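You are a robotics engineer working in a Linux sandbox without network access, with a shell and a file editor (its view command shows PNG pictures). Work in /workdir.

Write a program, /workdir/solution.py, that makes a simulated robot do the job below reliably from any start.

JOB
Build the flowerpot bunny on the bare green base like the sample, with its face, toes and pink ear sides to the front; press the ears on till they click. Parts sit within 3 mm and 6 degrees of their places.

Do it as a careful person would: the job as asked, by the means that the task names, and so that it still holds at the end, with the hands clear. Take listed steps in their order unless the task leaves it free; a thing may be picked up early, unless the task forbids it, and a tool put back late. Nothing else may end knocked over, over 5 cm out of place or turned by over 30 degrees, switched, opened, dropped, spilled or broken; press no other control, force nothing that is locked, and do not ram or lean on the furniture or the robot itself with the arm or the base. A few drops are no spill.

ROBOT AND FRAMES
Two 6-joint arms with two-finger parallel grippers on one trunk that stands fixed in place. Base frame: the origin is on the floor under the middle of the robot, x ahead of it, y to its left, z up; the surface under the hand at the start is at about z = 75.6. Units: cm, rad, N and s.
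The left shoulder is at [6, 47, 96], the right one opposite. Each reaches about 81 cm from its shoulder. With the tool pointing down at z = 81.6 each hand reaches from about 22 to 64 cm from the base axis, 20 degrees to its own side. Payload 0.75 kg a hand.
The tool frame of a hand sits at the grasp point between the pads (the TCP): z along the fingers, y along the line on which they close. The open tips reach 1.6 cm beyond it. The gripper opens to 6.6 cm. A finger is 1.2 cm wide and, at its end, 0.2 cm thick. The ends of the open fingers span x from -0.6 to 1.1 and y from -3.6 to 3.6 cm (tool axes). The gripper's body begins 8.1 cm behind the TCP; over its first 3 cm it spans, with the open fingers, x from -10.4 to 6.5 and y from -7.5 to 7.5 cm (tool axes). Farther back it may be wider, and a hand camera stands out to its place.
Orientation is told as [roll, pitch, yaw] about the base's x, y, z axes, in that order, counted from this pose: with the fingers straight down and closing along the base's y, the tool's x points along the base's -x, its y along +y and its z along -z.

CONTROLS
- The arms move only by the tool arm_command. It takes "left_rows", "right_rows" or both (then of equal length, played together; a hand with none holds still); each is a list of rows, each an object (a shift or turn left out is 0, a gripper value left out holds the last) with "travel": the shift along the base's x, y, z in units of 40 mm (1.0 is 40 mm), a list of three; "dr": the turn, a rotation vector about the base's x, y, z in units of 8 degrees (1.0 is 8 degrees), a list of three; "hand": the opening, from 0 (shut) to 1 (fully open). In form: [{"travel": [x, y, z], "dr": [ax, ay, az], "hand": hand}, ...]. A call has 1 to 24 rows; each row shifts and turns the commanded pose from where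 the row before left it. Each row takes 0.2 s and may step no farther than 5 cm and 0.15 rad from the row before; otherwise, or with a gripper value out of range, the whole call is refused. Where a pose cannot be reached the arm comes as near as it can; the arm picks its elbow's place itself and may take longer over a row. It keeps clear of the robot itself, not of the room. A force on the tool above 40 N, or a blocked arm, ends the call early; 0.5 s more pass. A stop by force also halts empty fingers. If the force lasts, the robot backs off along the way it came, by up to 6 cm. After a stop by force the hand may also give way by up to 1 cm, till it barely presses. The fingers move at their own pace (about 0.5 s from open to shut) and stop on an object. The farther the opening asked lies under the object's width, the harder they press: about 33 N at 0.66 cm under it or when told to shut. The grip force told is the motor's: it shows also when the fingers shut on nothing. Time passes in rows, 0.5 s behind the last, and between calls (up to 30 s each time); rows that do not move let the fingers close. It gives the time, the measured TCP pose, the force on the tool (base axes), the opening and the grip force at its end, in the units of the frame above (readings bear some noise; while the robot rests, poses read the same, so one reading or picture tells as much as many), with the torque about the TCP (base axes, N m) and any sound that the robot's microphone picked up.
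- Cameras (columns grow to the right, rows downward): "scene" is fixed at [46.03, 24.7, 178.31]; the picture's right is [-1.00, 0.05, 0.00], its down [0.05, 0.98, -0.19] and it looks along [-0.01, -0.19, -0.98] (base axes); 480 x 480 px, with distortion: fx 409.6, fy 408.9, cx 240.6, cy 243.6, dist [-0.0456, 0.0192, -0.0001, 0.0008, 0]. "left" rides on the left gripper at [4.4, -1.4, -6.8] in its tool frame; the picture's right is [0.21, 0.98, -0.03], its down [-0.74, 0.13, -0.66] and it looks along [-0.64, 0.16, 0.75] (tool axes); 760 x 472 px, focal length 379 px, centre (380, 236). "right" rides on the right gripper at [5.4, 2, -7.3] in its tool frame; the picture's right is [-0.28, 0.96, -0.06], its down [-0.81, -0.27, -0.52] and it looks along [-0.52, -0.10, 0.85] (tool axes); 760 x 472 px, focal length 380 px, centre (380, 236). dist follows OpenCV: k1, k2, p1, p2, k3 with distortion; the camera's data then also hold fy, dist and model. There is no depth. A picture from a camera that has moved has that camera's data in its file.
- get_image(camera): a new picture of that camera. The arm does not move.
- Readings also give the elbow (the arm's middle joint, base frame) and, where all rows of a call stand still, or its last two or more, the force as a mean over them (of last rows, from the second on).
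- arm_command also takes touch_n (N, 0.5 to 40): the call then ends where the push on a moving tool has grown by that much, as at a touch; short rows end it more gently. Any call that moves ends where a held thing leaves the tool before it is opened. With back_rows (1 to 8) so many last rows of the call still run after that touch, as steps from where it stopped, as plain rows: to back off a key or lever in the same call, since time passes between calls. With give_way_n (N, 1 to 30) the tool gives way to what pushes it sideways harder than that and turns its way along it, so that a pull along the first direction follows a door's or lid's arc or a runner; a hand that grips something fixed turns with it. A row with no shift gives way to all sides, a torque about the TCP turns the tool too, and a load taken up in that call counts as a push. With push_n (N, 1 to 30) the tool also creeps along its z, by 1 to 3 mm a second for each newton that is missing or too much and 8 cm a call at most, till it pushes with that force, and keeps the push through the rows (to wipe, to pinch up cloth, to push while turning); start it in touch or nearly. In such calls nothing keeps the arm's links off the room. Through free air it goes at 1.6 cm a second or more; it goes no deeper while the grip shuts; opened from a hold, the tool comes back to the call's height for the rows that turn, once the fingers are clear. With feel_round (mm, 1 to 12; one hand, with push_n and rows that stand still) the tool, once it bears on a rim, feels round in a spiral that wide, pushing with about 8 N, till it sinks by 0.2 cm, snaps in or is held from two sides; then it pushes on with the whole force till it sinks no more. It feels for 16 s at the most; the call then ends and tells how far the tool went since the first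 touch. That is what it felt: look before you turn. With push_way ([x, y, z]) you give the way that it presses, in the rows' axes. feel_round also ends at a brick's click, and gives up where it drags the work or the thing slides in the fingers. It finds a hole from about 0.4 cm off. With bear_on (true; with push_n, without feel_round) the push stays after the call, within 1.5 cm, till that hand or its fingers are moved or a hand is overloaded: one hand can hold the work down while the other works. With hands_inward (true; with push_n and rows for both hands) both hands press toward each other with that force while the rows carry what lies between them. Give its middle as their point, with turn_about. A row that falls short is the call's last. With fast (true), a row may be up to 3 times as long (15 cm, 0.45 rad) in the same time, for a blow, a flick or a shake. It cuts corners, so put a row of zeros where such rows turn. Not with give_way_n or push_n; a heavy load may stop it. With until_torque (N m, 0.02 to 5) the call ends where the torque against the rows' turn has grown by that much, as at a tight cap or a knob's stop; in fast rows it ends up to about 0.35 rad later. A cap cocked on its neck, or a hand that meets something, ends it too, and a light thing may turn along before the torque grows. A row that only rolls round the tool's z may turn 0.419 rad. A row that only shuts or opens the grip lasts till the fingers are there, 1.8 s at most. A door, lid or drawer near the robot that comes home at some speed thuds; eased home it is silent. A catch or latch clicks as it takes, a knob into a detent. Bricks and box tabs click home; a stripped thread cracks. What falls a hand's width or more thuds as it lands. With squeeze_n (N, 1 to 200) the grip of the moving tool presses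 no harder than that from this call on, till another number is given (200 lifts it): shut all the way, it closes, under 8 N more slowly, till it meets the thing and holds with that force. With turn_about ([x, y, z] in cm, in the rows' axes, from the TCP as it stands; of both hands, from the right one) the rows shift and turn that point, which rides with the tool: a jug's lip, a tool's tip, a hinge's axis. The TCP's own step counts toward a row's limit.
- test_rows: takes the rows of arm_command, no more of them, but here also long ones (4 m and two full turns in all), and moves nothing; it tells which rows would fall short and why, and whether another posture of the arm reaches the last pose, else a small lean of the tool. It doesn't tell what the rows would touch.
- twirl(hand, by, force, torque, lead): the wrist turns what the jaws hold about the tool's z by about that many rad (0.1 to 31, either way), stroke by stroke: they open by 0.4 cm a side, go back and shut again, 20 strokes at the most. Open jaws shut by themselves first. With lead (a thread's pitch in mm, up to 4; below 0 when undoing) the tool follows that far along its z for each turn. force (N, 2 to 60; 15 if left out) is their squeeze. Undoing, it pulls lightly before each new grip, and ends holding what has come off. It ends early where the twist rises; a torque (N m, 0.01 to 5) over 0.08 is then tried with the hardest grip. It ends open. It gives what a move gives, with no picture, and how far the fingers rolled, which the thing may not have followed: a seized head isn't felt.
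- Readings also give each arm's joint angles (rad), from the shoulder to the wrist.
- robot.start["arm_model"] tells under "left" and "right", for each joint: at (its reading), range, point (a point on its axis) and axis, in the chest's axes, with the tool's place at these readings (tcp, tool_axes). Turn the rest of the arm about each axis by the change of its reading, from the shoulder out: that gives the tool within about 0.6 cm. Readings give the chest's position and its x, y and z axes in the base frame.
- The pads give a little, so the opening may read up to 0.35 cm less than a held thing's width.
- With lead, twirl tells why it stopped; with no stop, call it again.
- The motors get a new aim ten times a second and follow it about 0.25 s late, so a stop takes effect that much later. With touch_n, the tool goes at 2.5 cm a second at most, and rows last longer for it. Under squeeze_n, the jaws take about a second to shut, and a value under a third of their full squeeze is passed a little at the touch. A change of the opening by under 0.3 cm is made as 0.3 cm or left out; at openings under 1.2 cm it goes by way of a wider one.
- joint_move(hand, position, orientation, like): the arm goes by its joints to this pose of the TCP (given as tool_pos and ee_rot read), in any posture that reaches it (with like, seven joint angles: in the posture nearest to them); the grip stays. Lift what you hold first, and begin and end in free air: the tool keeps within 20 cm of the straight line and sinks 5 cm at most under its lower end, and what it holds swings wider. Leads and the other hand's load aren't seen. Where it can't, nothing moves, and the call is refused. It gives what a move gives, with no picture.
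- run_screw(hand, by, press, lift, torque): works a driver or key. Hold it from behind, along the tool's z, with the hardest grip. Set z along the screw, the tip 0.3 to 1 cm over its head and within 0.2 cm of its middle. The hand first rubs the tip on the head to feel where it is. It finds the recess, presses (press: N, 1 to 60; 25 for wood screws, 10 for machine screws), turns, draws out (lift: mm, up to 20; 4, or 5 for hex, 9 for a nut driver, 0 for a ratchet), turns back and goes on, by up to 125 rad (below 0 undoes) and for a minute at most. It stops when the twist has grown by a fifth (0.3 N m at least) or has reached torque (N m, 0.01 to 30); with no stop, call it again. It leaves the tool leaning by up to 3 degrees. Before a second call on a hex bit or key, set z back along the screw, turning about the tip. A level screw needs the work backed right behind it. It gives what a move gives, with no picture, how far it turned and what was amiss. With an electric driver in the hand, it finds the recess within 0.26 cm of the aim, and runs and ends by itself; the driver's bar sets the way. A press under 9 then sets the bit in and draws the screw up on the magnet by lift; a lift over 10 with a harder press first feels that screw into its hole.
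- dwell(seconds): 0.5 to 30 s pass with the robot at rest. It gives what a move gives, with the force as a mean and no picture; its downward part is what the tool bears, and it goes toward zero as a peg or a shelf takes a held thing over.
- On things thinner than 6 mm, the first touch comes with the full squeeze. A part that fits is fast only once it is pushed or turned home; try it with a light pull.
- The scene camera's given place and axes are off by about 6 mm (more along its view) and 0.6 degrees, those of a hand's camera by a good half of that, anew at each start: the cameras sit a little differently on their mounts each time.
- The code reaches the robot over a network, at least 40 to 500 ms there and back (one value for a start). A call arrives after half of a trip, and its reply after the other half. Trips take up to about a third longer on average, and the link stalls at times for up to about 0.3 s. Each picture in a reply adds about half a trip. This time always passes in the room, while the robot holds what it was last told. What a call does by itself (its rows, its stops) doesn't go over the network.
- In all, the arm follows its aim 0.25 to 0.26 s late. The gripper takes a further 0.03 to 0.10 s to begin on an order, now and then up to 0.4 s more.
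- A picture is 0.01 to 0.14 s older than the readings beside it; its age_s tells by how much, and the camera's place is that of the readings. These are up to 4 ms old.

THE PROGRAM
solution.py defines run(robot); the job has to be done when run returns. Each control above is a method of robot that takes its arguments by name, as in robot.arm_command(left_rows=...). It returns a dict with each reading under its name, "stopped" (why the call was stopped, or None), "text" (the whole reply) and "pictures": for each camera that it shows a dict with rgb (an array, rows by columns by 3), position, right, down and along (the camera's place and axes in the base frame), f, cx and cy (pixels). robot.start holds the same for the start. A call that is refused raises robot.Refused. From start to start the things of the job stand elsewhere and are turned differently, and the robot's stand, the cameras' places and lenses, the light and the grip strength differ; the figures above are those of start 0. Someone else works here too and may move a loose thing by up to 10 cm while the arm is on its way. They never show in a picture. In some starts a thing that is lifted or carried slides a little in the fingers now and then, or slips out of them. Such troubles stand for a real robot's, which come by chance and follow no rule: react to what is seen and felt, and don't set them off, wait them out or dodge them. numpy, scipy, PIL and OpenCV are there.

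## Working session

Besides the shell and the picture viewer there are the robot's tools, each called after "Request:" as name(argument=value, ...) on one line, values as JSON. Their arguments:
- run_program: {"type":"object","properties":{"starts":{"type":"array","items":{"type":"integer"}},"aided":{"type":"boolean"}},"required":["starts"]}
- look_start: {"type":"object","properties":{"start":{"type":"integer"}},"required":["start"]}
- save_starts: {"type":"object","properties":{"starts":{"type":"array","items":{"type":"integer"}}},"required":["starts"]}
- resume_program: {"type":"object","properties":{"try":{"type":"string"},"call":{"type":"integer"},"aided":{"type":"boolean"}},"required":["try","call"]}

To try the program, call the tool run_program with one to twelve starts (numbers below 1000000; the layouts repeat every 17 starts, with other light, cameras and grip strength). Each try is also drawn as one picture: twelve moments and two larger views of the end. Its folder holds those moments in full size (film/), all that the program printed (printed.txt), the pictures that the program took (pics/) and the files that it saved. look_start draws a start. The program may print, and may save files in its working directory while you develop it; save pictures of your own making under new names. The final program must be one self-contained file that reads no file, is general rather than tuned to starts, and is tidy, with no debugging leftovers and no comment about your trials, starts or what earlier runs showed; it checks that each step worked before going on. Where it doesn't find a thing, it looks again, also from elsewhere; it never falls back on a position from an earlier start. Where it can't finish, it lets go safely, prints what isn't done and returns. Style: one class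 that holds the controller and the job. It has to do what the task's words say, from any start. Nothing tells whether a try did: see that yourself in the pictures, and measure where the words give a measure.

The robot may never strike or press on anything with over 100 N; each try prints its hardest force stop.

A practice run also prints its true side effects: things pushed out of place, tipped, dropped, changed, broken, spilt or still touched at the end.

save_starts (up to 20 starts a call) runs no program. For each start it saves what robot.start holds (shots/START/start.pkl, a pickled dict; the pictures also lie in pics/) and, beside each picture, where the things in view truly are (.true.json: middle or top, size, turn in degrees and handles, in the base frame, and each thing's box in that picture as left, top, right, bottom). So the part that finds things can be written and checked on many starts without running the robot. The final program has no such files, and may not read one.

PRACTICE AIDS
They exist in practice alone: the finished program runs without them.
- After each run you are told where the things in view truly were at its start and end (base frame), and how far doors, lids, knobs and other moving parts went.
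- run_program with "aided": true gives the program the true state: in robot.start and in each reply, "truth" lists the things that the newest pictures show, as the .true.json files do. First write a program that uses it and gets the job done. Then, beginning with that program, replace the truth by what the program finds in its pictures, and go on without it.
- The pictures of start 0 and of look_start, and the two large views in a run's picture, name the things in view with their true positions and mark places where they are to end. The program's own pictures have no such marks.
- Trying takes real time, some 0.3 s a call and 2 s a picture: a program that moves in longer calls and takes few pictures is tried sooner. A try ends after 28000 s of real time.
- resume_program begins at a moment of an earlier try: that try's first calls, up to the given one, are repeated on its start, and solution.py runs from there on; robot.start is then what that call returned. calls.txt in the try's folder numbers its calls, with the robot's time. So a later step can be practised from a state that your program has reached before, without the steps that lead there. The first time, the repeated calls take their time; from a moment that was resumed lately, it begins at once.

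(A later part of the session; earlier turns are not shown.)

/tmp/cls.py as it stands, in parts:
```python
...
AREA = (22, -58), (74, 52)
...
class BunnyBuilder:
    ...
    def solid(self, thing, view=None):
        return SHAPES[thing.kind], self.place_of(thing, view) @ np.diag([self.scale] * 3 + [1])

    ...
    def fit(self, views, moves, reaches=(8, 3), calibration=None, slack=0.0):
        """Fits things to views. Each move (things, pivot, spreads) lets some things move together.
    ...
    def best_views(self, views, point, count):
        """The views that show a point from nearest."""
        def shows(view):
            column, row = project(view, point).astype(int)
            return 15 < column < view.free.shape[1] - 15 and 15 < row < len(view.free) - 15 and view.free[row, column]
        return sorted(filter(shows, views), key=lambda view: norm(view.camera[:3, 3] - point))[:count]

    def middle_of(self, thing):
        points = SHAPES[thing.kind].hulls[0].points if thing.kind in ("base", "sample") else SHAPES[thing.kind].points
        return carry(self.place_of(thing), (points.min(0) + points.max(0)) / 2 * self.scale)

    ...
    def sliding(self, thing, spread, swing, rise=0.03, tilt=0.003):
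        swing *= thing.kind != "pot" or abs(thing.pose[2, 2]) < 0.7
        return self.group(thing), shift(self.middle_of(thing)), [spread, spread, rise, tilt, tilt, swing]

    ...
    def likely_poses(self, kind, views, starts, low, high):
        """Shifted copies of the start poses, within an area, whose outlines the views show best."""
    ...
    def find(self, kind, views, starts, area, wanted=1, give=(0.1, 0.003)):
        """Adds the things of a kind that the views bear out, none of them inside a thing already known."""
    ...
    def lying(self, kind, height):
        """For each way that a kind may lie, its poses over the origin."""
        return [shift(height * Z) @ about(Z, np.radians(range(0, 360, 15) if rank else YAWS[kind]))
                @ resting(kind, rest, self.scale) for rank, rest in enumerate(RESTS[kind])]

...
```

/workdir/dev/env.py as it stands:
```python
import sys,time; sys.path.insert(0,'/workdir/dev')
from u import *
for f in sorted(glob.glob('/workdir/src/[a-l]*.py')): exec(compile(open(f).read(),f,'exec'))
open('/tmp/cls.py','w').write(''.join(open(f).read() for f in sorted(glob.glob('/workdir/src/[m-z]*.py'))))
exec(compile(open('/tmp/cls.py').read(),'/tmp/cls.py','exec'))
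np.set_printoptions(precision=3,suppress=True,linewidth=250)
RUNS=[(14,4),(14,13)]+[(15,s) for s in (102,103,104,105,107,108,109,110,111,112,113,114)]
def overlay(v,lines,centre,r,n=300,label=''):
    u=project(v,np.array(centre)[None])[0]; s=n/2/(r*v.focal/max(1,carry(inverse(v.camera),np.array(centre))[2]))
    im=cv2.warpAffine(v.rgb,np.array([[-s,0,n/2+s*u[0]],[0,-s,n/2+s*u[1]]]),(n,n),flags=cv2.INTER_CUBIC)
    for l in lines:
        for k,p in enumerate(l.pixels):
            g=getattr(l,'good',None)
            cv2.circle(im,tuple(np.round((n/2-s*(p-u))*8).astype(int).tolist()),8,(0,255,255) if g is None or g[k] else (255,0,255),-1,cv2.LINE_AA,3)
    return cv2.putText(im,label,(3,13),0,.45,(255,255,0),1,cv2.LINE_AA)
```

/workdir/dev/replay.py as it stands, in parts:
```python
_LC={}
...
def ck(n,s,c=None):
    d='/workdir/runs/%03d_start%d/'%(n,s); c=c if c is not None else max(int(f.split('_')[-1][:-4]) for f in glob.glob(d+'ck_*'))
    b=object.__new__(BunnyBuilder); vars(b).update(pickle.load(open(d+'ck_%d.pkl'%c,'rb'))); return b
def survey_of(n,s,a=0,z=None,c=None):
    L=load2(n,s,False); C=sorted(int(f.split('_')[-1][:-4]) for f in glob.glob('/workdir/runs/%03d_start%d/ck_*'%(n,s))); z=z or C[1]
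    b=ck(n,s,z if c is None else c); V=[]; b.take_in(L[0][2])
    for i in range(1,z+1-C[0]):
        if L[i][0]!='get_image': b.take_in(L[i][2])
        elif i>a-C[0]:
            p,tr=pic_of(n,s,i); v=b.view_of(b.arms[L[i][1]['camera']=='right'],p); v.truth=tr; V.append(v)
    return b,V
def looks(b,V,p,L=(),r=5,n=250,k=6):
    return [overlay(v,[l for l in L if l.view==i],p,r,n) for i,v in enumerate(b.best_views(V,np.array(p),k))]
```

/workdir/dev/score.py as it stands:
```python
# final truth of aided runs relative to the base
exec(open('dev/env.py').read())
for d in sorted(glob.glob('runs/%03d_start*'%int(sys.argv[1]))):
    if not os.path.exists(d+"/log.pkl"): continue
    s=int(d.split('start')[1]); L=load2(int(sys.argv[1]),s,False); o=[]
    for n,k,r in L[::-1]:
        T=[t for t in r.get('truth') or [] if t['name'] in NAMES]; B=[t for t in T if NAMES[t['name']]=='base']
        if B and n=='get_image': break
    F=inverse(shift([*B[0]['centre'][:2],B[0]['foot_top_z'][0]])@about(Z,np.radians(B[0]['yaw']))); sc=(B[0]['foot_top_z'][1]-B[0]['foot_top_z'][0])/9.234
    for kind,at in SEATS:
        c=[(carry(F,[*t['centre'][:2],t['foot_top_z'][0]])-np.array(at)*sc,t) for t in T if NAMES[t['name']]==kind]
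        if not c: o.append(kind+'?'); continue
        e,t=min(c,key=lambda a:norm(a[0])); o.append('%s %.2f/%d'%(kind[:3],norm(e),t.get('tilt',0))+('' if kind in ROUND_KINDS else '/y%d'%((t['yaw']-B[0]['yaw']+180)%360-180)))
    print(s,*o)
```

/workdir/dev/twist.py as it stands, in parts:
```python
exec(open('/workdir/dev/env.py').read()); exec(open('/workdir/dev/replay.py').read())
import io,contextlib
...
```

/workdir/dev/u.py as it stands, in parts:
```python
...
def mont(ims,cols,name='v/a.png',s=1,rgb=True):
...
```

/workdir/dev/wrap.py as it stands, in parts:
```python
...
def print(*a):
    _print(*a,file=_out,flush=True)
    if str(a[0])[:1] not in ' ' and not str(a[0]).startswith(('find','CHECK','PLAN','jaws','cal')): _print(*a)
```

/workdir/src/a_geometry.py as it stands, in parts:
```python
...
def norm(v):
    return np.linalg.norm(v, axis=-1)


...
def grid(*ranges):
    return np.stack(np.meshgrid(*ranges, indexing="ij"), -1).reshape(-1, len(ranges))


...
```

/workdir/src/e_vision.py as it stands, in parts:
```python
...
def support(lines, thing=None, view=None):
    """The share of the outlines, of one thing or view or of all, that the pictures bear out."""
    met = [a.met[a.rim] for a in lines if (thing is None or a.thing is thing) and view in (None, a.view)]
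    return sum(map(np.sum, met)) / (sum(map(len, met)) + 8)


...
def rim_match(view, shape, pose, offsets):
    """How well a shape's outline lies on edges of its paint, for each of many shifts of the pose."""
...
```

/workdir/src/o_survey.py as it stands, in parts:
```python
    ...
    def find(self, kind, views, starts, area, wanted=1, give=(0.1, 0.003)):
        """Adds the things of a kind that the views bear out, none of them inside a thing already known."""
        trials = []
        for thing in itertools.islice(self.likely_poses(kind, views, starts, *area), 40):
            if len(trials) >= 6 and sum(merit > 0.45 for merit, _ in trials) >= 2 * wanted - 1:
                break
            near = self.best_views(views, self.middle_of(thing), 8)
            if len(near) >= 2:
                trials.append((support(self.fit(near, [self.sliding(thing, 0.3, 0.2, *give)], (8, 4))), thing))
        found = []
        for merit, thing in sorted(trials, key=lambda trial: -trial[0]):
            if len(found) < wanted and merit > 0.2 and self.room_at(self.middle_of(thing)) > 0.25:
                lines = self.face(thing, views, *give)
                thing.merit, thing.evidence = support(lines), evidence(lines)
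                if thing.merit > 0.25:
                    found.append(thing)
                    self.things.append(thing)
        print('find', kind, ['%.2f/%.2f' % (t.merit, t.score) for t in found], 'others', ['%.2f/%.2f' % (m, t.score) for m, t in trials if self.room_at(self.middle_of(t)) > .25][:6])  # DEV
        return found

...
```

```bash
cd /workdir; sed -i 's/^    s=int(d.split/    if not os.path.exists(d+"\/log.pkl"): continue\n    s=int(d.split/' dev/score.py; python3 dev/score.py 26; cat src/e_vision.py
```

```text
130 paw 0.09/0/y0 paw 0.13/0/y0 car 0.10/0 pot 0.13/0 ruf 0.07/0 hea 0.07/0/y3 ear 0.10/0/y1 ear 0.08/0/y2
133 paw 0.05/0/y0 paw 0.08/0/y0 car 0.11/0 pot 0.06/0 ruf 0.11/0 hea 0.13/0/y2 ear 0.17/0/y-1 ear 0.16/0/y1
135 paw 0.11/0/y0 paw 0.08/0/y0 car 0.06/0 pot 0.12/0 ruf 0.12/0 hea 0.08/0/y1 ear 0.16/0/y2 ear 0.17/0/y1
137 paw 0.11/0/y0 paw 0.11/0/y0 car 0.09/0 pot 0.12/0 ruf 0.13/0 hea 0.15/0/y-1 ear 0.16/0/y-1 ear 0.12/0/y0
139 paw 0.09/0/y-1 paw 0.09/0/y0 car 0.13/0 pot 0.14/0 ruf 0.16/0 hea 0.09/0/y0 ear 0.11/0/y-2 ear 0.08/0/y-1
140 paw 0.14/0/y0 paw 0.13/0/y0 car 0.04/0 pot 0.15/0 ruf 0.16/0 hea 0.11/0/y1 ear 0.14/0/y0 ear 0.14/0/y1
141 paw 0.09/0/y0 paw 0.07/0/y0 car 0.07/0 pot 0.13/0 ruf 0.14/0 hea 0.05/0/y-5 ear 0.10/0/y5 ear 0.17/0/y-5
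142 paw 0.07/0/y0 paw 0.12/0/y0 car 0.05/0 pot 0.09/0 ruf 0.11/0 hea 0.09/0/y0 ear 0.10/0/y3 ear 0.09/0/y0
144 paw 0.18/0/y0 paw 0.15/0/y0 car 0.09/0 pot 0.14/0 ruf 0.07/0 hea 0.10/0/y-1 ear 0.15/0/y1 ear 0.15/0/y-3
151 paw 0.13/0/y0 paw 0.11/0/y1 car 0.05/0 pot 0.14/0 ruf 0.11/0 hea 0.12/0/y-2 ear 0.04/0/y-1 ear 0.09/0/y-1

def tint(rgb):
    """A colour as redness, yellowness and a weak term for its lightness."""
    red, green, blue = np.moveaxis(np.asarray(rgb, np.float32), -1, 0)
    top = np.maximum(np.maximum(red, green), blue) + 40
    return np.stack([(red - green) / top, ((red + green) / 2 - blue) / top, 0.22 * np.log(top / 255)], -1)


def looks_of(colours):
    """The tints of paints in plain light, in glare and in shade."""
    colours = np.array(colours)
    return tint(np.stack([colours, np.minimum(1.4 * colours + 40, 255), colours * [0.6, 0.55, 0.45]], -2))


def unlikeness(tints, looks):
    return np.min([norm(tints - looks[..., k, :]) + odd for k, odd in enumerate((0, 0.05, 0.1))], 0)


def white_balance(views):
    """Gains that make a camera's bright, pale pixels grey."""
    colours = np.vstack([view.rgb[::4, ::4].reshape(-1, 3) for view in views] + [(200, 200, 200)]).astype(np.float32)
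    pale = colours[(colours.max(1) < 245) & (colours.min(1) > np.maximum(150, 0.7 * colours.max(1)))]
    return np.median(pale.mean(1, keepdims=True) / pale, 0)


def shape_of(pieces):
    """The edges of convex pieces with the faces beside them, and the planes that bound each piece."""
    edges, hulls, first = [], [], 0
    for index, (colour, points) in enumerate(pieces):
        hull = ConvexHull(points)
        face, corner = np.nonzero(hull.neighbors > np.arange(len(hull.neighbors))[:, None])
        normals = hull.equations[np.c_[face, hull.neighbors[face, corner]], :3]
        ends = hull.simplices[face[:, None], (corner[:, None] + [1, 2]) % 3] + first
        bend = (normals[:, 0] * normals[:, 1]).sum(1)
        sharp = (bend < 0.8) & (hull.volume > 4)
        edges.append([a[(bend < 0.99999) & (colour != FOLIAGE)] for a in (ends, normals, sharp, np.full(len(face), index))])
        planes = hull.equations[np.unique(np.round(hull.equations[:, :3] * 5), axis=0, return_index=True)[1]]
        hulls.append(Record(planes=planes, points=points))
        first += len(points)
    ends, normals, sharp, piece = map(np.concatenate, zip(*edges))
    return Record(points=np.vstack([points for _, points in pieces]), ends=ends, normals=normals, sharp=sharp,
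                  piece=piece, hulls=hulls, looks=looks_of([colour for colour, _ in pieces]),
                  middles=np.array([points.mean(0) for _, points in pieces]),
                  radii=np.array([norm(points - points.mean(0)).max() for _, points in pieces]))


SHAPES = {kind: shape_of(pieces) for kind, pieces in PIECES.items()}
SHAPES["ruff"].points[:168, :2] *= np.tile([1, 0.994, 0.974, 0.94, 0.974, 0.994], 28)[:, None]  # its scallops
JAWS = [shape_of([(DARK, points * [1, side, 1]) for points in (FINGER, grid([-3.3, 2.5], [0.8, 3], [-7, -4.8]))])
        for side in (1, -1)]
PALM = shape_of([(DARK, grid([-3.3, 2.6], [-7.5, 7.5], [-10, -6.5])), (DARK, grid([-3.5, 2], [-3, 3], [-23, -10])),
                 (DARK, grid([-11.7, -3.5], [-2.3, 2.3], [-13.5, -9.2]))])
SLEEVE = shape_of([(DARK, grid([-3, 3], [-3, 3], [-3, FOREARM]))])


# ---------------------------------------------------------------- fitting shapes to pictures

def arm_blockers(arm, q, width):
    """What of an arm can stand in a camera's way, as (shape, pose, margin)."""
    elbow, tool = links(arm, q)
    jaws = [(jaw, tool @ shift(side * width / 2 * Y), 0.12) for jaw, side in zip(JAWS, (1, -1))]
    return jaws + [(PALM, tool, 0.0), (SLEEVE, elbow, 0.0)]


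def free_pixels(view):
    free = np.ones(view.rgb.shape[:2], np.uint8)
    for shape, pose, _ in view.blockers:
        for hull in shape.hulls:
            points = carry(pose, hull.points)
            points = points[carry(inverse(view.camera), points)[:, 2] > 0.5]
            if len(points) > 2:
                cv2.fillConvexPoly(free, cv2.convexHull(project(view, points).astype(np.int32)), 0)
    return cv2.erode(free, np.ones((9, 9)))


def hidden(eye, points, blockers, owners=None):
    """Which points the blockers hide from the eye; owners names the first blocker's piece that each lies on."""
    lost = np.zeros(len(points), bool)
    for rank, (shape, pose, margin) in enumerate(blockers):
        back = np.linalg.inv(pose)
        start, stops = carry(back, eye), carry(back, points)
        towards = shape.middles - start
        grazed = norm(towards) ** 2 - (unit(stops - start) @ towards.T) ** 2 < (shape.radii + margin) ** 2
        if rank == 0 and owners is not None:
            grazed[range(len(points)), owners] = False
        for index in np.flatnonzero(grazed.any(0)):
            near, planes = grazed[:, index] & ~lost, shape.hulls[index].planes
            slope = (stops[near] - start) @ planes[:, :3].T + 1e-12
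            crossing = (margin - planes[:, :3] @ start - planes[:, 3]) / slope
            lost[near] = np.where(slope < 0, crossing, 0).max(1) < np.where(slope > 0, crossing, 1).min(1)
    return lost


def outline(view, shape, pose, blockers, spacing=3.0):
    """Visible points on a shape's edges, with their pixels and the outward direction in the picture."""
    eye = view.camera[:3, 3]
    sight = carry(np.linalg.inv(pose), eye) - shape.points[shape.ends[:, 0]]
    facing = np.einsum("efk,ek->ef", shape.normals, sight) > 0
    rim = facing[:, 0] != facing[:, 1]
    edge = np.flatnonzero(rim | (facing[:, 0] & shape.sharp))
    corners = carry(pose, shape.points)[shape.ends[edge]]
    along = project(view, corners[:, 1]) - project(view, corners[:, 0])
    reach = np.r_[0, np.cumsum(np.minimum(norm(along), 600))]
    which, part = np.divmod(np.interp(np.arange(0.5, reach[-1], spacing), reach, range(len(reach))), 1)
    which = which.astype(int)
    points = corners[which, 0] + part[:, None] * (corners[which, 1] - corners[which, 0])
    pixels = project(view, points)
    keep = (abs(pixels - view.centre) < view.centre - 4).all(1) & ((points - eye) @ view.camera[:3, 2] > 1)
    keep[keep] = ~hidden(eye, points[keep], [(shape, pose, -0.03), *blockers], shape.piece[edge[which[keep]]])
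    edge, points, across = edge[which[keep]], points[keep], unit(along[which[keep], ::-1] * [1, -1])
    slope = np.einsum("ni,nik->nk", across, pixel_slopes(view, points))
    middles = carry(pose, shape.middles)[shape.piece[edge]]
    outward = np.sign(((points - middles) * slope).sum(1))[:, None]
    return Record(points=points, pixels=pixels[keep], across=across * outward, slope=slope * outward,
                  edge=edge, part=part[keep],  # DEV
                  rim=rim[edge], piece=shape.piece[edge], looks=shape.looks[shape.piece[edge]])


def edges_near(view, line, reach):
    """The likeliest edges across each outline point: their distances in pixels, their worth and their polarity."""
    steps = np.arange(-reach - 4, reach + 4.1, 0.5)
    spots = (line.pixels[:, None] + steps[:, None] * line.across[:, None]).astype(np.float32)
    aside = (1.2 * line.across[:, None, ::-1] * [1, -1]).astype(np.float32)
    strips = [cv2.remap(view.rgb, spots + k * aside, None, cv2.INTER_LINEAR, borderMode=cv2.BORDER_REPLICATE)
              * view.arm.balance for k in (-1, 0, 1)]
    colours = sum(strips) / 3
    jump = norm(ndimage.gaussian_filter1d(colours, 1.3, axis=1, order=1)) * 2
    drift = norm(ndimage.gaussian_filter1d(strips[2] - strips[0], 1.3, axis=1)) / 2.4
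    tints = tint(colours)
    unlike = unlikeness(tints, line.looks[:, None])
    inner, outer = unlike[:, :-8], unlike[:, 8:]
    before, peak, after = jump[:, 3:-5], jump[:, 4:-4], jump[:, 5:-3]
    faint = 1.5 + 0.025 * colours[:, 4:-4].max(2)
    worth = ((peak > before) & (peak >= after)) * peak ** 2 / (peak ** 2 + faint ** 2 + 4 * drift[:, 4:-4] ** 2)
    worth *= np.where(line.rim[:, None], np.exp(-2 * inner ** 2) * (0.55 + 0.45 * np.tanh((outer - inner) / 0.1)),
                      0.5 * np.exp(-8 * np.maximum(inner, outer) ** 2))
    offset = steps[4:-4] + 0.25 * (after - before) / np.maximum(2 * peak - before - after, 1e-3)
    polarity = np.tanh((tints[:, :-8, 2] - tints[:, 8:, 2]) / 0.2)
    best = np.argsort(-worth, 1)[:, :2 + int(reach) // 5]
    return [np.take_along_axis(a, best, 1) for a in (np.clip(offset, -99, 99), worth, polarity)]


def settle(design, offsets, worth, prior, steps, widths):
    """Moves trial steps onto the edges by soft assignment; returns the best step and each edge's share in it."""
    for width in widths:
        width = np.reshape(width, (-1, 1, 1))
        match = worth * np.exp(-0.5 * ((offsets - (steps @ design.T)[..., None]) / width) ** 2)
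        share = match / (match.sum(2, keepdims=True) + 0.15) / np.maximum(width, 1) ** 2
        stiffness = (design.T * share.sum(2)[:, None]) @ design + np.eye(len(prior))
        steps = np.linalg.solve(stiffness, ((share * offsets).sum(2) @ design - prior)[..., None])[..., 0]
    best = np.argmax(np.log(match.sum(2) + 0.15).sum(1) - 2 * ((steps + prior) ** 2).sum(1))
    return steps[best], match[best], stiffness[best]


def leeway(pose, pivot, spreads):
    """Steps in a thing's own axes for shifts along and turns about the axes of a pivot pose."""
    local = inverse(pose) @ pivot
    axes = local[:3, :3]
    return np.block([[axes, np.cross(local[:3, 3], axes.T).T], [0 * axes, axes]]) * spreads


def support(lines, thing=None, view=None):
    """The share of the outlines, of one thing or view or of all, that the pictures bear out."""
    met = [a.met[a.rim] for a in lines if (thing is None or a.thing is thing) and view in (None, a.view)]
    return sum(map(np.sum, met)) / (sum(map(len, met)) + 8)


def refuted(lines, thing, least):
    """Whether enough of a thing's outline is in sight to tell that the pictures do not bear it out."""
    return sum(a.rim.sum() for a in lines if a.thing is thing) > 40 and support(lines, thing) < least


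def evidence(lines):
    return sum((line.met[line.rim] - 0.15).sum() for line in lines)


# ---------------------------------------------------------------- finding things

TILE = 10.0
PALETTE = looks_of([WHITE, GREEN, BLUE, ORANGE, PINE])
COMPASS = circle(12)


def rim_map(view, paint):
    """For each outward direction, how well each pixel of the halved picture passes for the rim of a paint."""
    if paint not in view.rims:
        colours = cv2.pyrDown(view.rgb) * view.arm.balance
        unlike = unlikeness(tint(colours), PALETTE[paint])
        down, right = np.gradient(colours, axis=(0, 1))
        xx, xy, yy = [np.einsum("ijk,ijk->ij", a, b) for a, b in ((right, right), (right, down), (down, down))]
        faint = (3 + 0.05 * colours.max(2)) ** 2
        layers = []
        for x, y in COMPASS.tolist():
            jump = x * x * xx + 2 * x * y * xy + y * y * yy
            inner, outer = [np.roll(unlike, (round(k * y), round(k * x)), (0, 1)) for k in (1.6, -1.6)]
            worth = jump / (faint + 4 * (xx + yy) - 3 * jump) * np.exp(-2 * inner ** 2)
            layers.append(worth * (0.55 + 0.45 * np.tanh((outer - inner) / 0.1)))
        view.rims[paint] = (255 * np.where(view.free[::2, ::2], layers, 0.15)).astype(np.uint8)
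    return view.rims[paint]


def rim_match(view, shape, pose, offsets):
    """How well a shape's outline lies on edges of its paint, for each of many shifts of the pose."""
    spacing = view.focal * shape.radii.max() / norm(pose[:3, 3] - view.camera[:3, 3]) / 5
    line = outline(view, shape, pose, [], spacing)
    unlike = norm(line.looks[:, :1] - PALETTE[:, 0])
    paints = np.where(line.rim & (unlike.min(1) < 0.01), unlike.argmin(1), -1)
    lens = np.array([[view.focal, 0, view.centre[0] + 1], [0, view.focal, view.centre[1] + 1], [0, 0, 2]])
    lens = lens @ view.camera[:3, :3].T
    total = np.full(len(offsets), 0.15 * 4)
    for paint in set(paints) - {-1}:
        layers, mine = rim_map(view, paint), paints == paint
        rays = np.float32(lens @ (line.points[mine] - view.camera[:3, 3]).T)[..., None] + np.float32(lens @ offsets.T)[:, None]
        column, row = (rays[:2] / np.maximum(rays[2], 1)).astype(np.int32)
        ways = (line.across[mine] @ COMPASS.T).argmax(1)[:, None]
        total += layers.take(np.ravel_multi_index((ways, row, column), layers.shape, "clip")).sum(0) / 255
    return total / (np.count_nonzero(paints >= 0) + 4)


def depth_outside(shape, points):
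    return np.min([(points @ hull.planes[:, :3].T + hull.planes[:, 3]).max(-1) for hull in shape.hulls], 0)


def resting(kind, rest, scale):
    """The pose of a thing that lies over the origin, on the plane z = 0."""
    points = carry(turn(rest), SHAPES[kind].points * scale)
    return shift(-np.r_[(points.min(0) + points.max(0))[:2] / 2, points[:, 2].min()]) @ turn(rest)
```

```bash
cd /workdir; s=141; grep -n "find\|Setb\|CHECK" runs/026_start$s/out.txt | cut -c1-170 | head -50;  grep -n "PLAN\|BEAR\|offset\|SOUND\|sits ear\|sits head\| sight\|down\|Setb\|width" runs/026_start$s/out.txt | sed -n '/PLAN 6/,$p' | cut -d: -f2- | awk '/ sight /{c=$1;next} /offset/{sub(/offset \[[^]]*\]/,""); printf "%s %s\n", c, $0; next} {print}' | cut -c1-110
```

```text
1:CHECKPOINT 0 t 0.0
5:find base ['0.56/0.56'] others ['0.16/0.26', '0.10/0.22', '0.16/0.20', '0.08/0.19', '0.09/0.19', '0.06/0.17']
6:find sample ['0.48/0.33'] others []
7:find holder ['0.65/0.29'] others ['0.34/0.31', '0.35/0.30', '0.28/0.28']
8:find head ['0.74/0.67'] others ['0.20/0.33', '0.15/0.31', '0.15/0.31', '0.12/0.26', '0.12/0.25']
9:find pot ['0.56/0.57'] others ['0.18/0.32', '0.10/0.30', '0.18/0.27', '0.14/0.25', '0.11/0.24']
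10:find ruff ['0.60/0.55'] others ['0.11/0.24', '0.18/0.24', '0.15/0.24', '0.14/0.22']
11:find carrot ['0.33/0.28'] others ['0.28/0.34', '0.23/0.34', '0.25/0.32', '0.23/0.31', '0.26/0.30', '0.31/0.30']
12:find paw ['0.57/0.52', '0.51/0.51'] others ['0.15/0.31', '0.13/0.30', '0.13/0.30', '0.17/0.30', '0.13/0.29', '0.12/0.28']
27:find ear ['0.54/0.31', '0.53/0.29'] others ['0.11/0.19', '0.11/0.19']
28:find carrot ['0.34/0.29'] others ['0.29/0.35', '0.26/0.34', '0.25/0.32', '0.26/0.32', '0.26/0.31', '0.24/0.31']
43:find carrot [] others ['0.23/0.23', '0.20/0.18', '0.21/0.18', '0.15/0.14', '0.20/0.13', '0.11/0.13']
44:CHECKPOINT 88 t 188.8
77:CHECKPOINT 119 t 239.9
96:CHECKPOINT 139 t 271.5
147:CHECKPOINT 199 t 360.7
148:Setback: no loose carrot is in sight
149:CHECKPOINT 199 t 360.7
190:find carrot ['0.31/0.36'] others ['0.25/0.38', '0.32/0.33', '0.31/0.31', '0.32/0.31', '0.30/0.30', '0.30/0.30']
205:find carrot [] others ['0.15/0.24', '0.14/0.21', '0.13/0.21', '0.11/0.20', '0.08/0.16', '0.19/0.16']
206:CHECKPOINT 280 t 538.3
207:Setback: no loose carrot is in sight
208:CHECKPOINT 280 t 538.3
247:find carrot ['0.33/0.30'] others ['0.23/0.34', '0.23/0.32', '0.26/0.32', '0.24/0.31', '0.27/0.31', '0.31/0.30']
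260:find carrot [] others ['0.24/0.27', '0.24/0.26', '0.21/0.26', '0.21/0.23', '0.22/0.21', '0.16/0.18']
261:CHECKPOINT 350 t 687.1
262:Setback: no loose carrot is in sight
263:CHECKPOINT 350 t 687.1
302:find carrot ['0.39/0.26'] others ['0.22/0.33', '0.24/0.32', '0.25/0.32', '0.32/0.31', '0.33/0.31', '0.27/0.30']
317:find carrot ['0.56/0.41'] others ['0.24/0.17', '0.13/0.16', '0.14/0.15']
318:CHECKPOINT 421 t 838.0
352:CHECKPOINT 453 t 895.8
371:CHECKPOINT 471 t 924.5
391:CHECKPOINT 492 t 959.4
410:CHECKPOINT 510 t 983.0
443:CHECKPOINT 542 t 1031.6
477:CHECKPOINT 575 t 1097.0
504:Setback: something is in the left hand's way
505:CHECKPOINT 601 t 1140.8
528:CHECKPOINT 630 t 1197.8
536:CHECKPOINT 638 t 1212.7
569:CHECKPOINT 670 t 1267.4
602:CHECKPOINT 706 t 1331.2
703:CHECKPOINT 785 t 1411.2
722:CHECKPOINT 805 t 1442.1
776:CHECKPOINT 850 t 1499.8
794:CHECKPOINT 856 t 1509.1
818:CHECKPOINT 877 t 1539.0
PLAN 6 ear right 0.58
  width 0.82 0.908454934015139
724    [0.17 0.14 2.45] [ 1.3 -0.5  0.1]
727    [-0.06 -0.03  1.26] [0.2 0.  0.1]
  down [ 0.04  0.01 -0.6 ] [-1.6, -1.8, 6.4]
731    [0.06 0.01 0.15] [ 0.1 -0.   4. ]
  BEAR 0 [ 0.057 -0.015  0.   ] [0.044 0.029 0.018] [4.3, 3.4, 0.2]
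734    [0.07 0.   0.17] [ 0.2 -0.4  3.4]
  BEAR 0 [ 0.107 -0.027  0.   ] [0.055 0.03  0.018] [1.3, 0.8, -0.5]
737    [ 0.07 -0.    0.17] [ 0.1 -0.3  2.6]
  BEAR 0 [ 0.149 -0.037  0.   ] [0.055 0.03  0.018] [2.0, 1.4, -0.6]
740    [ 0.08 -0.01  0.17] [ 0.  -0.3  2.5]
  BEAR 0 [ 0.188 -0.047  0.   ] [0.056 0.03  0.018] [2.7, 1.1, 0.2]
743    [ 0.07 -0.    0.17] [ 0.2 -0.4  2.2]
  BEAR 0 [ 0.225 -0.055  0.   ] [0.056 0.03  0.028] [1.8, 0.8, -0.4]
746    [ 0.07 -0.    0.17] [ 0.2 -0.3  2.2]
  BEAR 0 [ 0.261 -0.063  0.   ] [0.055 0.031 0.027] [-2.2, -2.0, -0.7]
749    [0.06 0.   0.18] [ 0.2 -0.2  2. ]
  BEAR 0 [ 0.295 -0.071  0.   ] [0.229 0.042 0.049] [1.4, 1.2, 0.2]
752    [0.06 0.01 0.16] [ 1.1 -0.9 -4.5]
  BEAR 0 [ 0.232 -0.064  0.   ] [0.24  0.033 0.049] [2.8, -0.1, 1.7]
755    [0.05 0.02 0.17] [ 1.  -1.  -5.8]
  BEAR 0 [ 0.156 -0.058  0.   ] [0.275 0.034 0.058] [5.2, 2.7, 0.6]
758    [0.07 0.01 0.17] [ 1.1 -1.2 -6.4]
  BEAR 0 [ 0.081 -0.053  0.   ] [0.238 0.011 0.039] [0.7, -0.2, 1.7]
761    [0.04 0.01 0.16] [ 0.3 -0.7 -6.5]
  BEAR 0 [ 0.003 -0.046  0.   ] [0.092 0.    0.012] [-1.1, -0.8, -1.1]
764    [0.01 0.01 0.15] [ 0.3  0.2 -5.8]
  BEAR 0 [-0.076 -0.036  0.   ] [ 0.068 -0.011  0.013] [-0.3, -0.5, 0.4]
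767    [-0.    0.01  0.16] [ 0.6  0.1 -5.2]
  BEAR 0 [-0.149 -0.027  0.   ] [ 0.065 -0.011  0.013] [3.1, 2.0, -0.3]
770    [-0.01  0.01  0.16] [ 0.7 -0.  -5.1]
  BEAR 0 [-0.221 -0.018  0.   ] [-0.054 -0.036  0.086] [-2.4, -1.2, -0.4]
773    [-0.07  0.05  0.21] [ 1.4 -0.7  3.3]
  BEAR 0 [-0.174 -0.028  0.   ] [-0.026  0.091  0.174] [5.5, 2.6, 0.6]
776    [ 0.06 -0.    0.24] [ 0.9 -0.  11.2]
  BEAR 0 [-0.107 -0.057  0.   ] [-0.071  0.079  0.164] [-4.5, -1.3, 0.4]
  BEAR 7 [-0.107 -0.057  0.   ] [ 0.016  0.085 -0.037] [-9.7, -7.6, 13.3]
  SOUND heard snap
  BEAR 10 [-0.107 -0.057  0.   ] [ 0.029  0.085 -0.118] [-1.4, -1.9, 16.0]
  BEAR 0 [-0. -0.  0.] [-0.029  0.02   0.052] [-7.7, -3.7, 1.1]
  sits ear 0.53 [ 0.01 -0.02  0.02  0.    0.  ] twist 10.4
PLAN 7 ear right 4.6
  width 0.82 0.908454934015139
PLAN 7 ear right 3.13
  width 0.82 0.908454934015139
823    [-0.08  0.25  2.25] [ 0.5 -0.1  0.3]
826    [-0.09  0.08  1.18] [0.6 0.  0.1]
  down [ 0.1   0.03 -0.59] [-6.8, -3.9, 1.5]
831    [0.01 0.01 0.16] [ 0.1 -1.8  1.4]
  BEAR 0 [-0.026  0.014  0.   ] [-0.065 -0.031 -0.008] [-6.9, -3.8, -1.1]
834    [-0.02 -0.01  0.16] [-0.6 -0.9  0.6]
  BEAR 2 [-0.026  0.014  0.   ] [-0.042  0.003 -0.05 ] [-8.7, -5.9, 3.9]
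837    [-0.    0.    0.12] [ 0.1 -1.1  0.5]
  BEAR 4 [-0.026  0.014  0.   ] [-0.067 -0.008 -0.03 ] [-6.4, -3.9, 6.4]
840    [0.01 0.03 0.12] [ 0.2 -1.1  0.5]
  BEAR 7 [-0.026  0.014  0.   ] [-0.045  0.003 -0.041] [-4.6, -2.3, 9.5]
  BEAR 10 [-0.026  0.014  0.   ] [-0.071  0.046 -0.066] [-6.3, -5.9, 15.0]
  BEAR 13 [-0.026  0.014  0.   ] [-0.061  0.066 -0.105] [-0.6, -0.7, 17.7]
  SOUND heard snap
  BEAR 16 [-0.026  0.014  0.   ] [-0.023  0.034 -0.216] [-1.6, -1.2, 19.9]
  BEAR 0 [-0.  0.  0.] [0.012 0.011 0.081] [-4.5, -2.2, 0.0]
  sits ear 0.49 [ 0.02 -0.04 -0.02 -0.01 -0.  ] twist -0.9
  sits head 0.61 [ 0.02 -0.03 -0.03 -0.   -0.  ] twist -6.7
  sits ear 0.48 [ 0.11 -0.05 -0.01 -0.   -0.  ] twist 9.1
  sits ear 0.57 [ 0.02 -0.07  0.02 -0.01 -0.  ] twist -1.6
PLAN in seat head -6.8 0.28
  width 4.58 4.887882525407542
  sits head 0.59 [-0.01 -0.09  0.   -0.04 -0.03] twist -5.2
  sits head 0.59 [-0.03 -0.1  -0.02 -0.03 -0.03] twist -5.6
  sits head 0.69 [-0.01 -0.1  -0.05 -0.03 -0.03] twist -5.7
  sits head 0.59 [-0.02 -0.07 -0.1   0.   -0.  ] twist -6.1
  sits head 0.54 [ 0.04 -0.01 -0.   -0.   -0.  ] twist -6.0
  sits ear 0.54 [ 0.02 -0.    0.05 -0.    0.  ] twist 11.0
  sits ear 0.52 [ 0.   -0.02  0.04  0.    0.01] twist 1.5
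```

```bash
cd /workdir; cat > /tmp/a.py <<'E'
exec(open('/workdir/dev/env.py').read()); exec(open('/workdir/dev/replay.py').read())
b,V=survey_of(26,141,0,56,88)
c=[t for t in ck(26,141,421).things if t.kind=='carrot'][0]; print(b.middle_of(c),[a.balance for a in b.arms])
near=b.best_views(V,b.middle_of(c),8)
shape,pose=b.solid(c)
print([round(float(rim_match(v,shape,pose,grid([-.2,0,.2],[-.2,0,.2],[0])).max()),2) for v in near])
L=b.fit(near,[b.sliding(c,.3,.2,.1,.003)],(8,4)); print(support(L),[round(support(L,c,i),2) for i in range(len(near))])
ims=looks(b,V,b.middle_of(c),(),6,250,6)
f=b.find('carrot',V,b.lying('carrot',b.table)[0],AREA); print(b.middle_of(f[0]))
ims+=looks(b,V,b.middle_of(f[0]),(),6,250,6)
mont(ims,6)
E
OMP_NUM_THREADS=1 python3 /tmp/a.py
```

```text
[38.57  -7.111 75.709] [array([0.977, 1.007, 1.016], dtype=float32), array([0.944, 0.977, 1.094], dtype=float32)]
[0.52, 0.24, 0.3, 0.38, 0.26, 0.59, 0.24, 0.6]
0.40151194812129654 [np.float64(0.4), np.float64(0.13), np.float64(0.31), np.float64(0.32), np.float64(0.29), np.float64(0.54), np.float64(0.2), np.float64(0.46)]
find carrot ['0.34/0.29'] others ['0.29/0.35', '0.26/0.34', '0.25/0.32', '0.27/0.32', '0.26/0.31', '0.24/0.31']
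[ 71.998 -12.336  75.671]
```

View /workdir/v/a.png

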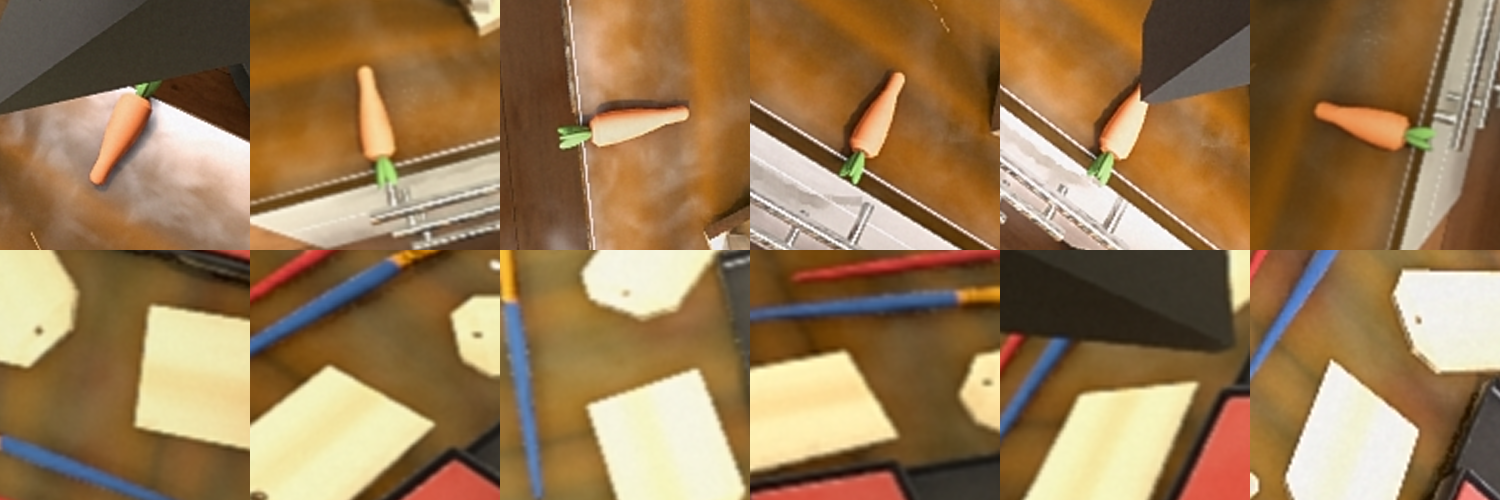

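```bash
cd /workdir; sed -n 1,28p src/d_models.py; cat > dev/bench.py <<'E'
# python3 dev/bench.py kind : true against best false merit in the first surveys
exec(open('/workdir/dev/env.py').read()); exec(open('/workdir/dev/replay.py').read())
import io,contextlib
from multiprocessing import Pool
ALL=[(26,s) for s in (130,133,135,137,139,140,141,142,144,151)]+[(25,s) for s in (128,129,131,134,136,143)]+[(22,s) for s in (119,122,125,126,127)]
if os.environ.get('PATCH'): exec(os.environ['PATCH'])
def one(c):
    n,s=c; kind=sys.argv[1]
    C=sorted(int(f.split('_')[-1][:-4]) for f in glob.glob('/workdir/runs/%03d_start%d/ck_*'%(n,s)))
    b,V=survey_of(n,s,0,56,C[1]); _LC.clear()
    true=[t for t in (ck(26,141,421) if s==141 and kind=='carrot' else b).things if t.kind==kind]
    b.things=[t for t in b.things if t.kind!=kind]
    with contextlib.redirect_stdout(io.StringIO()):
        f=b.find(kind,V,b.lying(kind,b.table)[0],AREA,len(true)); ok=[min(norm(b.middle_of(x)-b.middle_of(t)) for t in true)<.5 for x in f]
        g=[];  trials=[]
        for t in itertools.islice(b.likely_poses(kind,V,b.lying(kind,b.table)[0],*AREA),25):
            near=b.best_views(V,b.middle_of(t),8)
            if len(near)>1: trials.append((support(b.fit(near,[b.sliding(t,.3,.2,.1,.003)],(8,4))),t.score))
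    return s,[(x.merit,x.score) for x in f],ok,np.max(trials,0)
with Pool(2,maxtasksperchild=1) as P:
    R=P.map(one,ALL,1)
print(' '.join('%d:%s%s|%.2f/%.2f'%(s,','.join('%.2f/%.2f'%x for x in f),'' if all(ok) and ok else '!!',*t) for s,f,ok,t in R))
A=np.array([[*np.min(f,0),*t] for s,f,ok,t in R if f]); print('mean',A.mean(0),'min',A.min(0),'max',A.max(0))
E
time OMP_NUM_THREADS=1 python3 dev/bench.py carrot
```

```text
# ---------------------------------------------------------------- shapes of the things
# A thing is a set of convex pieces. Its origin lies under its middle and its front faces -y.

WHITE, GREEN, BLUE, ORANGE = (235, 228, 215), (140, 185, 100), (155, 185, 225), (230, 130, 50)
WOOD, PINE, PINK, DARK, HOLE = (200, 155, 95), (230, 200, 135), (220, 140, 160), (35, 30, 28), (45, 28, 24)
FOLIAGE = (90, 140, 60)  # takes up room but has no fixed outline


def circle(corners):
    return about(Z, np.arange(corners) * 2 * np.pi / corners)[:, :2, 0]


SQUARE, ROUND = grid([-1, 1], [-1, 1]), circle(40)


def loft(rings, at=(0, 0, 0), section=ROUND):
    """Corner points of a stack of rings, each given as (height, radius) or (height, x radius, y radius)."""
    return np.vstack([np.c_[section * ring[1:], np.full(len(section), ring[0])] for ring in rings]) + at


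def bead(radii, pose):
    return carry(pose, loft([(np.cos(a), np.sin(a)) for a in np.linspace(0.15, np.pi - 0.15, 8)])[::2] * radii)


def spot(radius, at):
    return loft([(-1 / 200, radius), (1 / 200, radius)], at)

130:0.81/0.57|0.27/0.30 133:0.77/0.59|0.34/0.42 135:0.86/0.43|0.30/0.39 137:0.74/0.44|0.32/0.30 139:0.78/0.35|0.31/0.32 140:0.72/0.43|0.35/0.36 141:0.34/0.29!!|0.32/0.35 142:0.78/0.41|0.29/0.33 144:0.59/0.34|0.29/0.30 151:0.54/0.50|0.29/0.32 128:0.66/0.42|0.32/0.40 129:0.81/0.48|0.33/0.37 131:0.71/0.40|0.32/0.39 134:0.69/0.57|0.30/0.32 136:0.68/0.56|0.31/0.38 143:0.64/0.50|0.28/0.28 119:0.75/0.58|0.29/0.36 122:0.80/0.40|0.28/0.35 125:0.72/0.43|0.32/0.31 126:0.64/0.50|0.29/0.30 127:0.77/0.41|0.32/0.32
mean [0.705 0.456 0.306 0.343] min [0.338 0.291 0.272 0.284] max [0.859 0.586 0.352 0.421]
real	2m6.063s
user	3m57.095s
sys	0m1.303s
```

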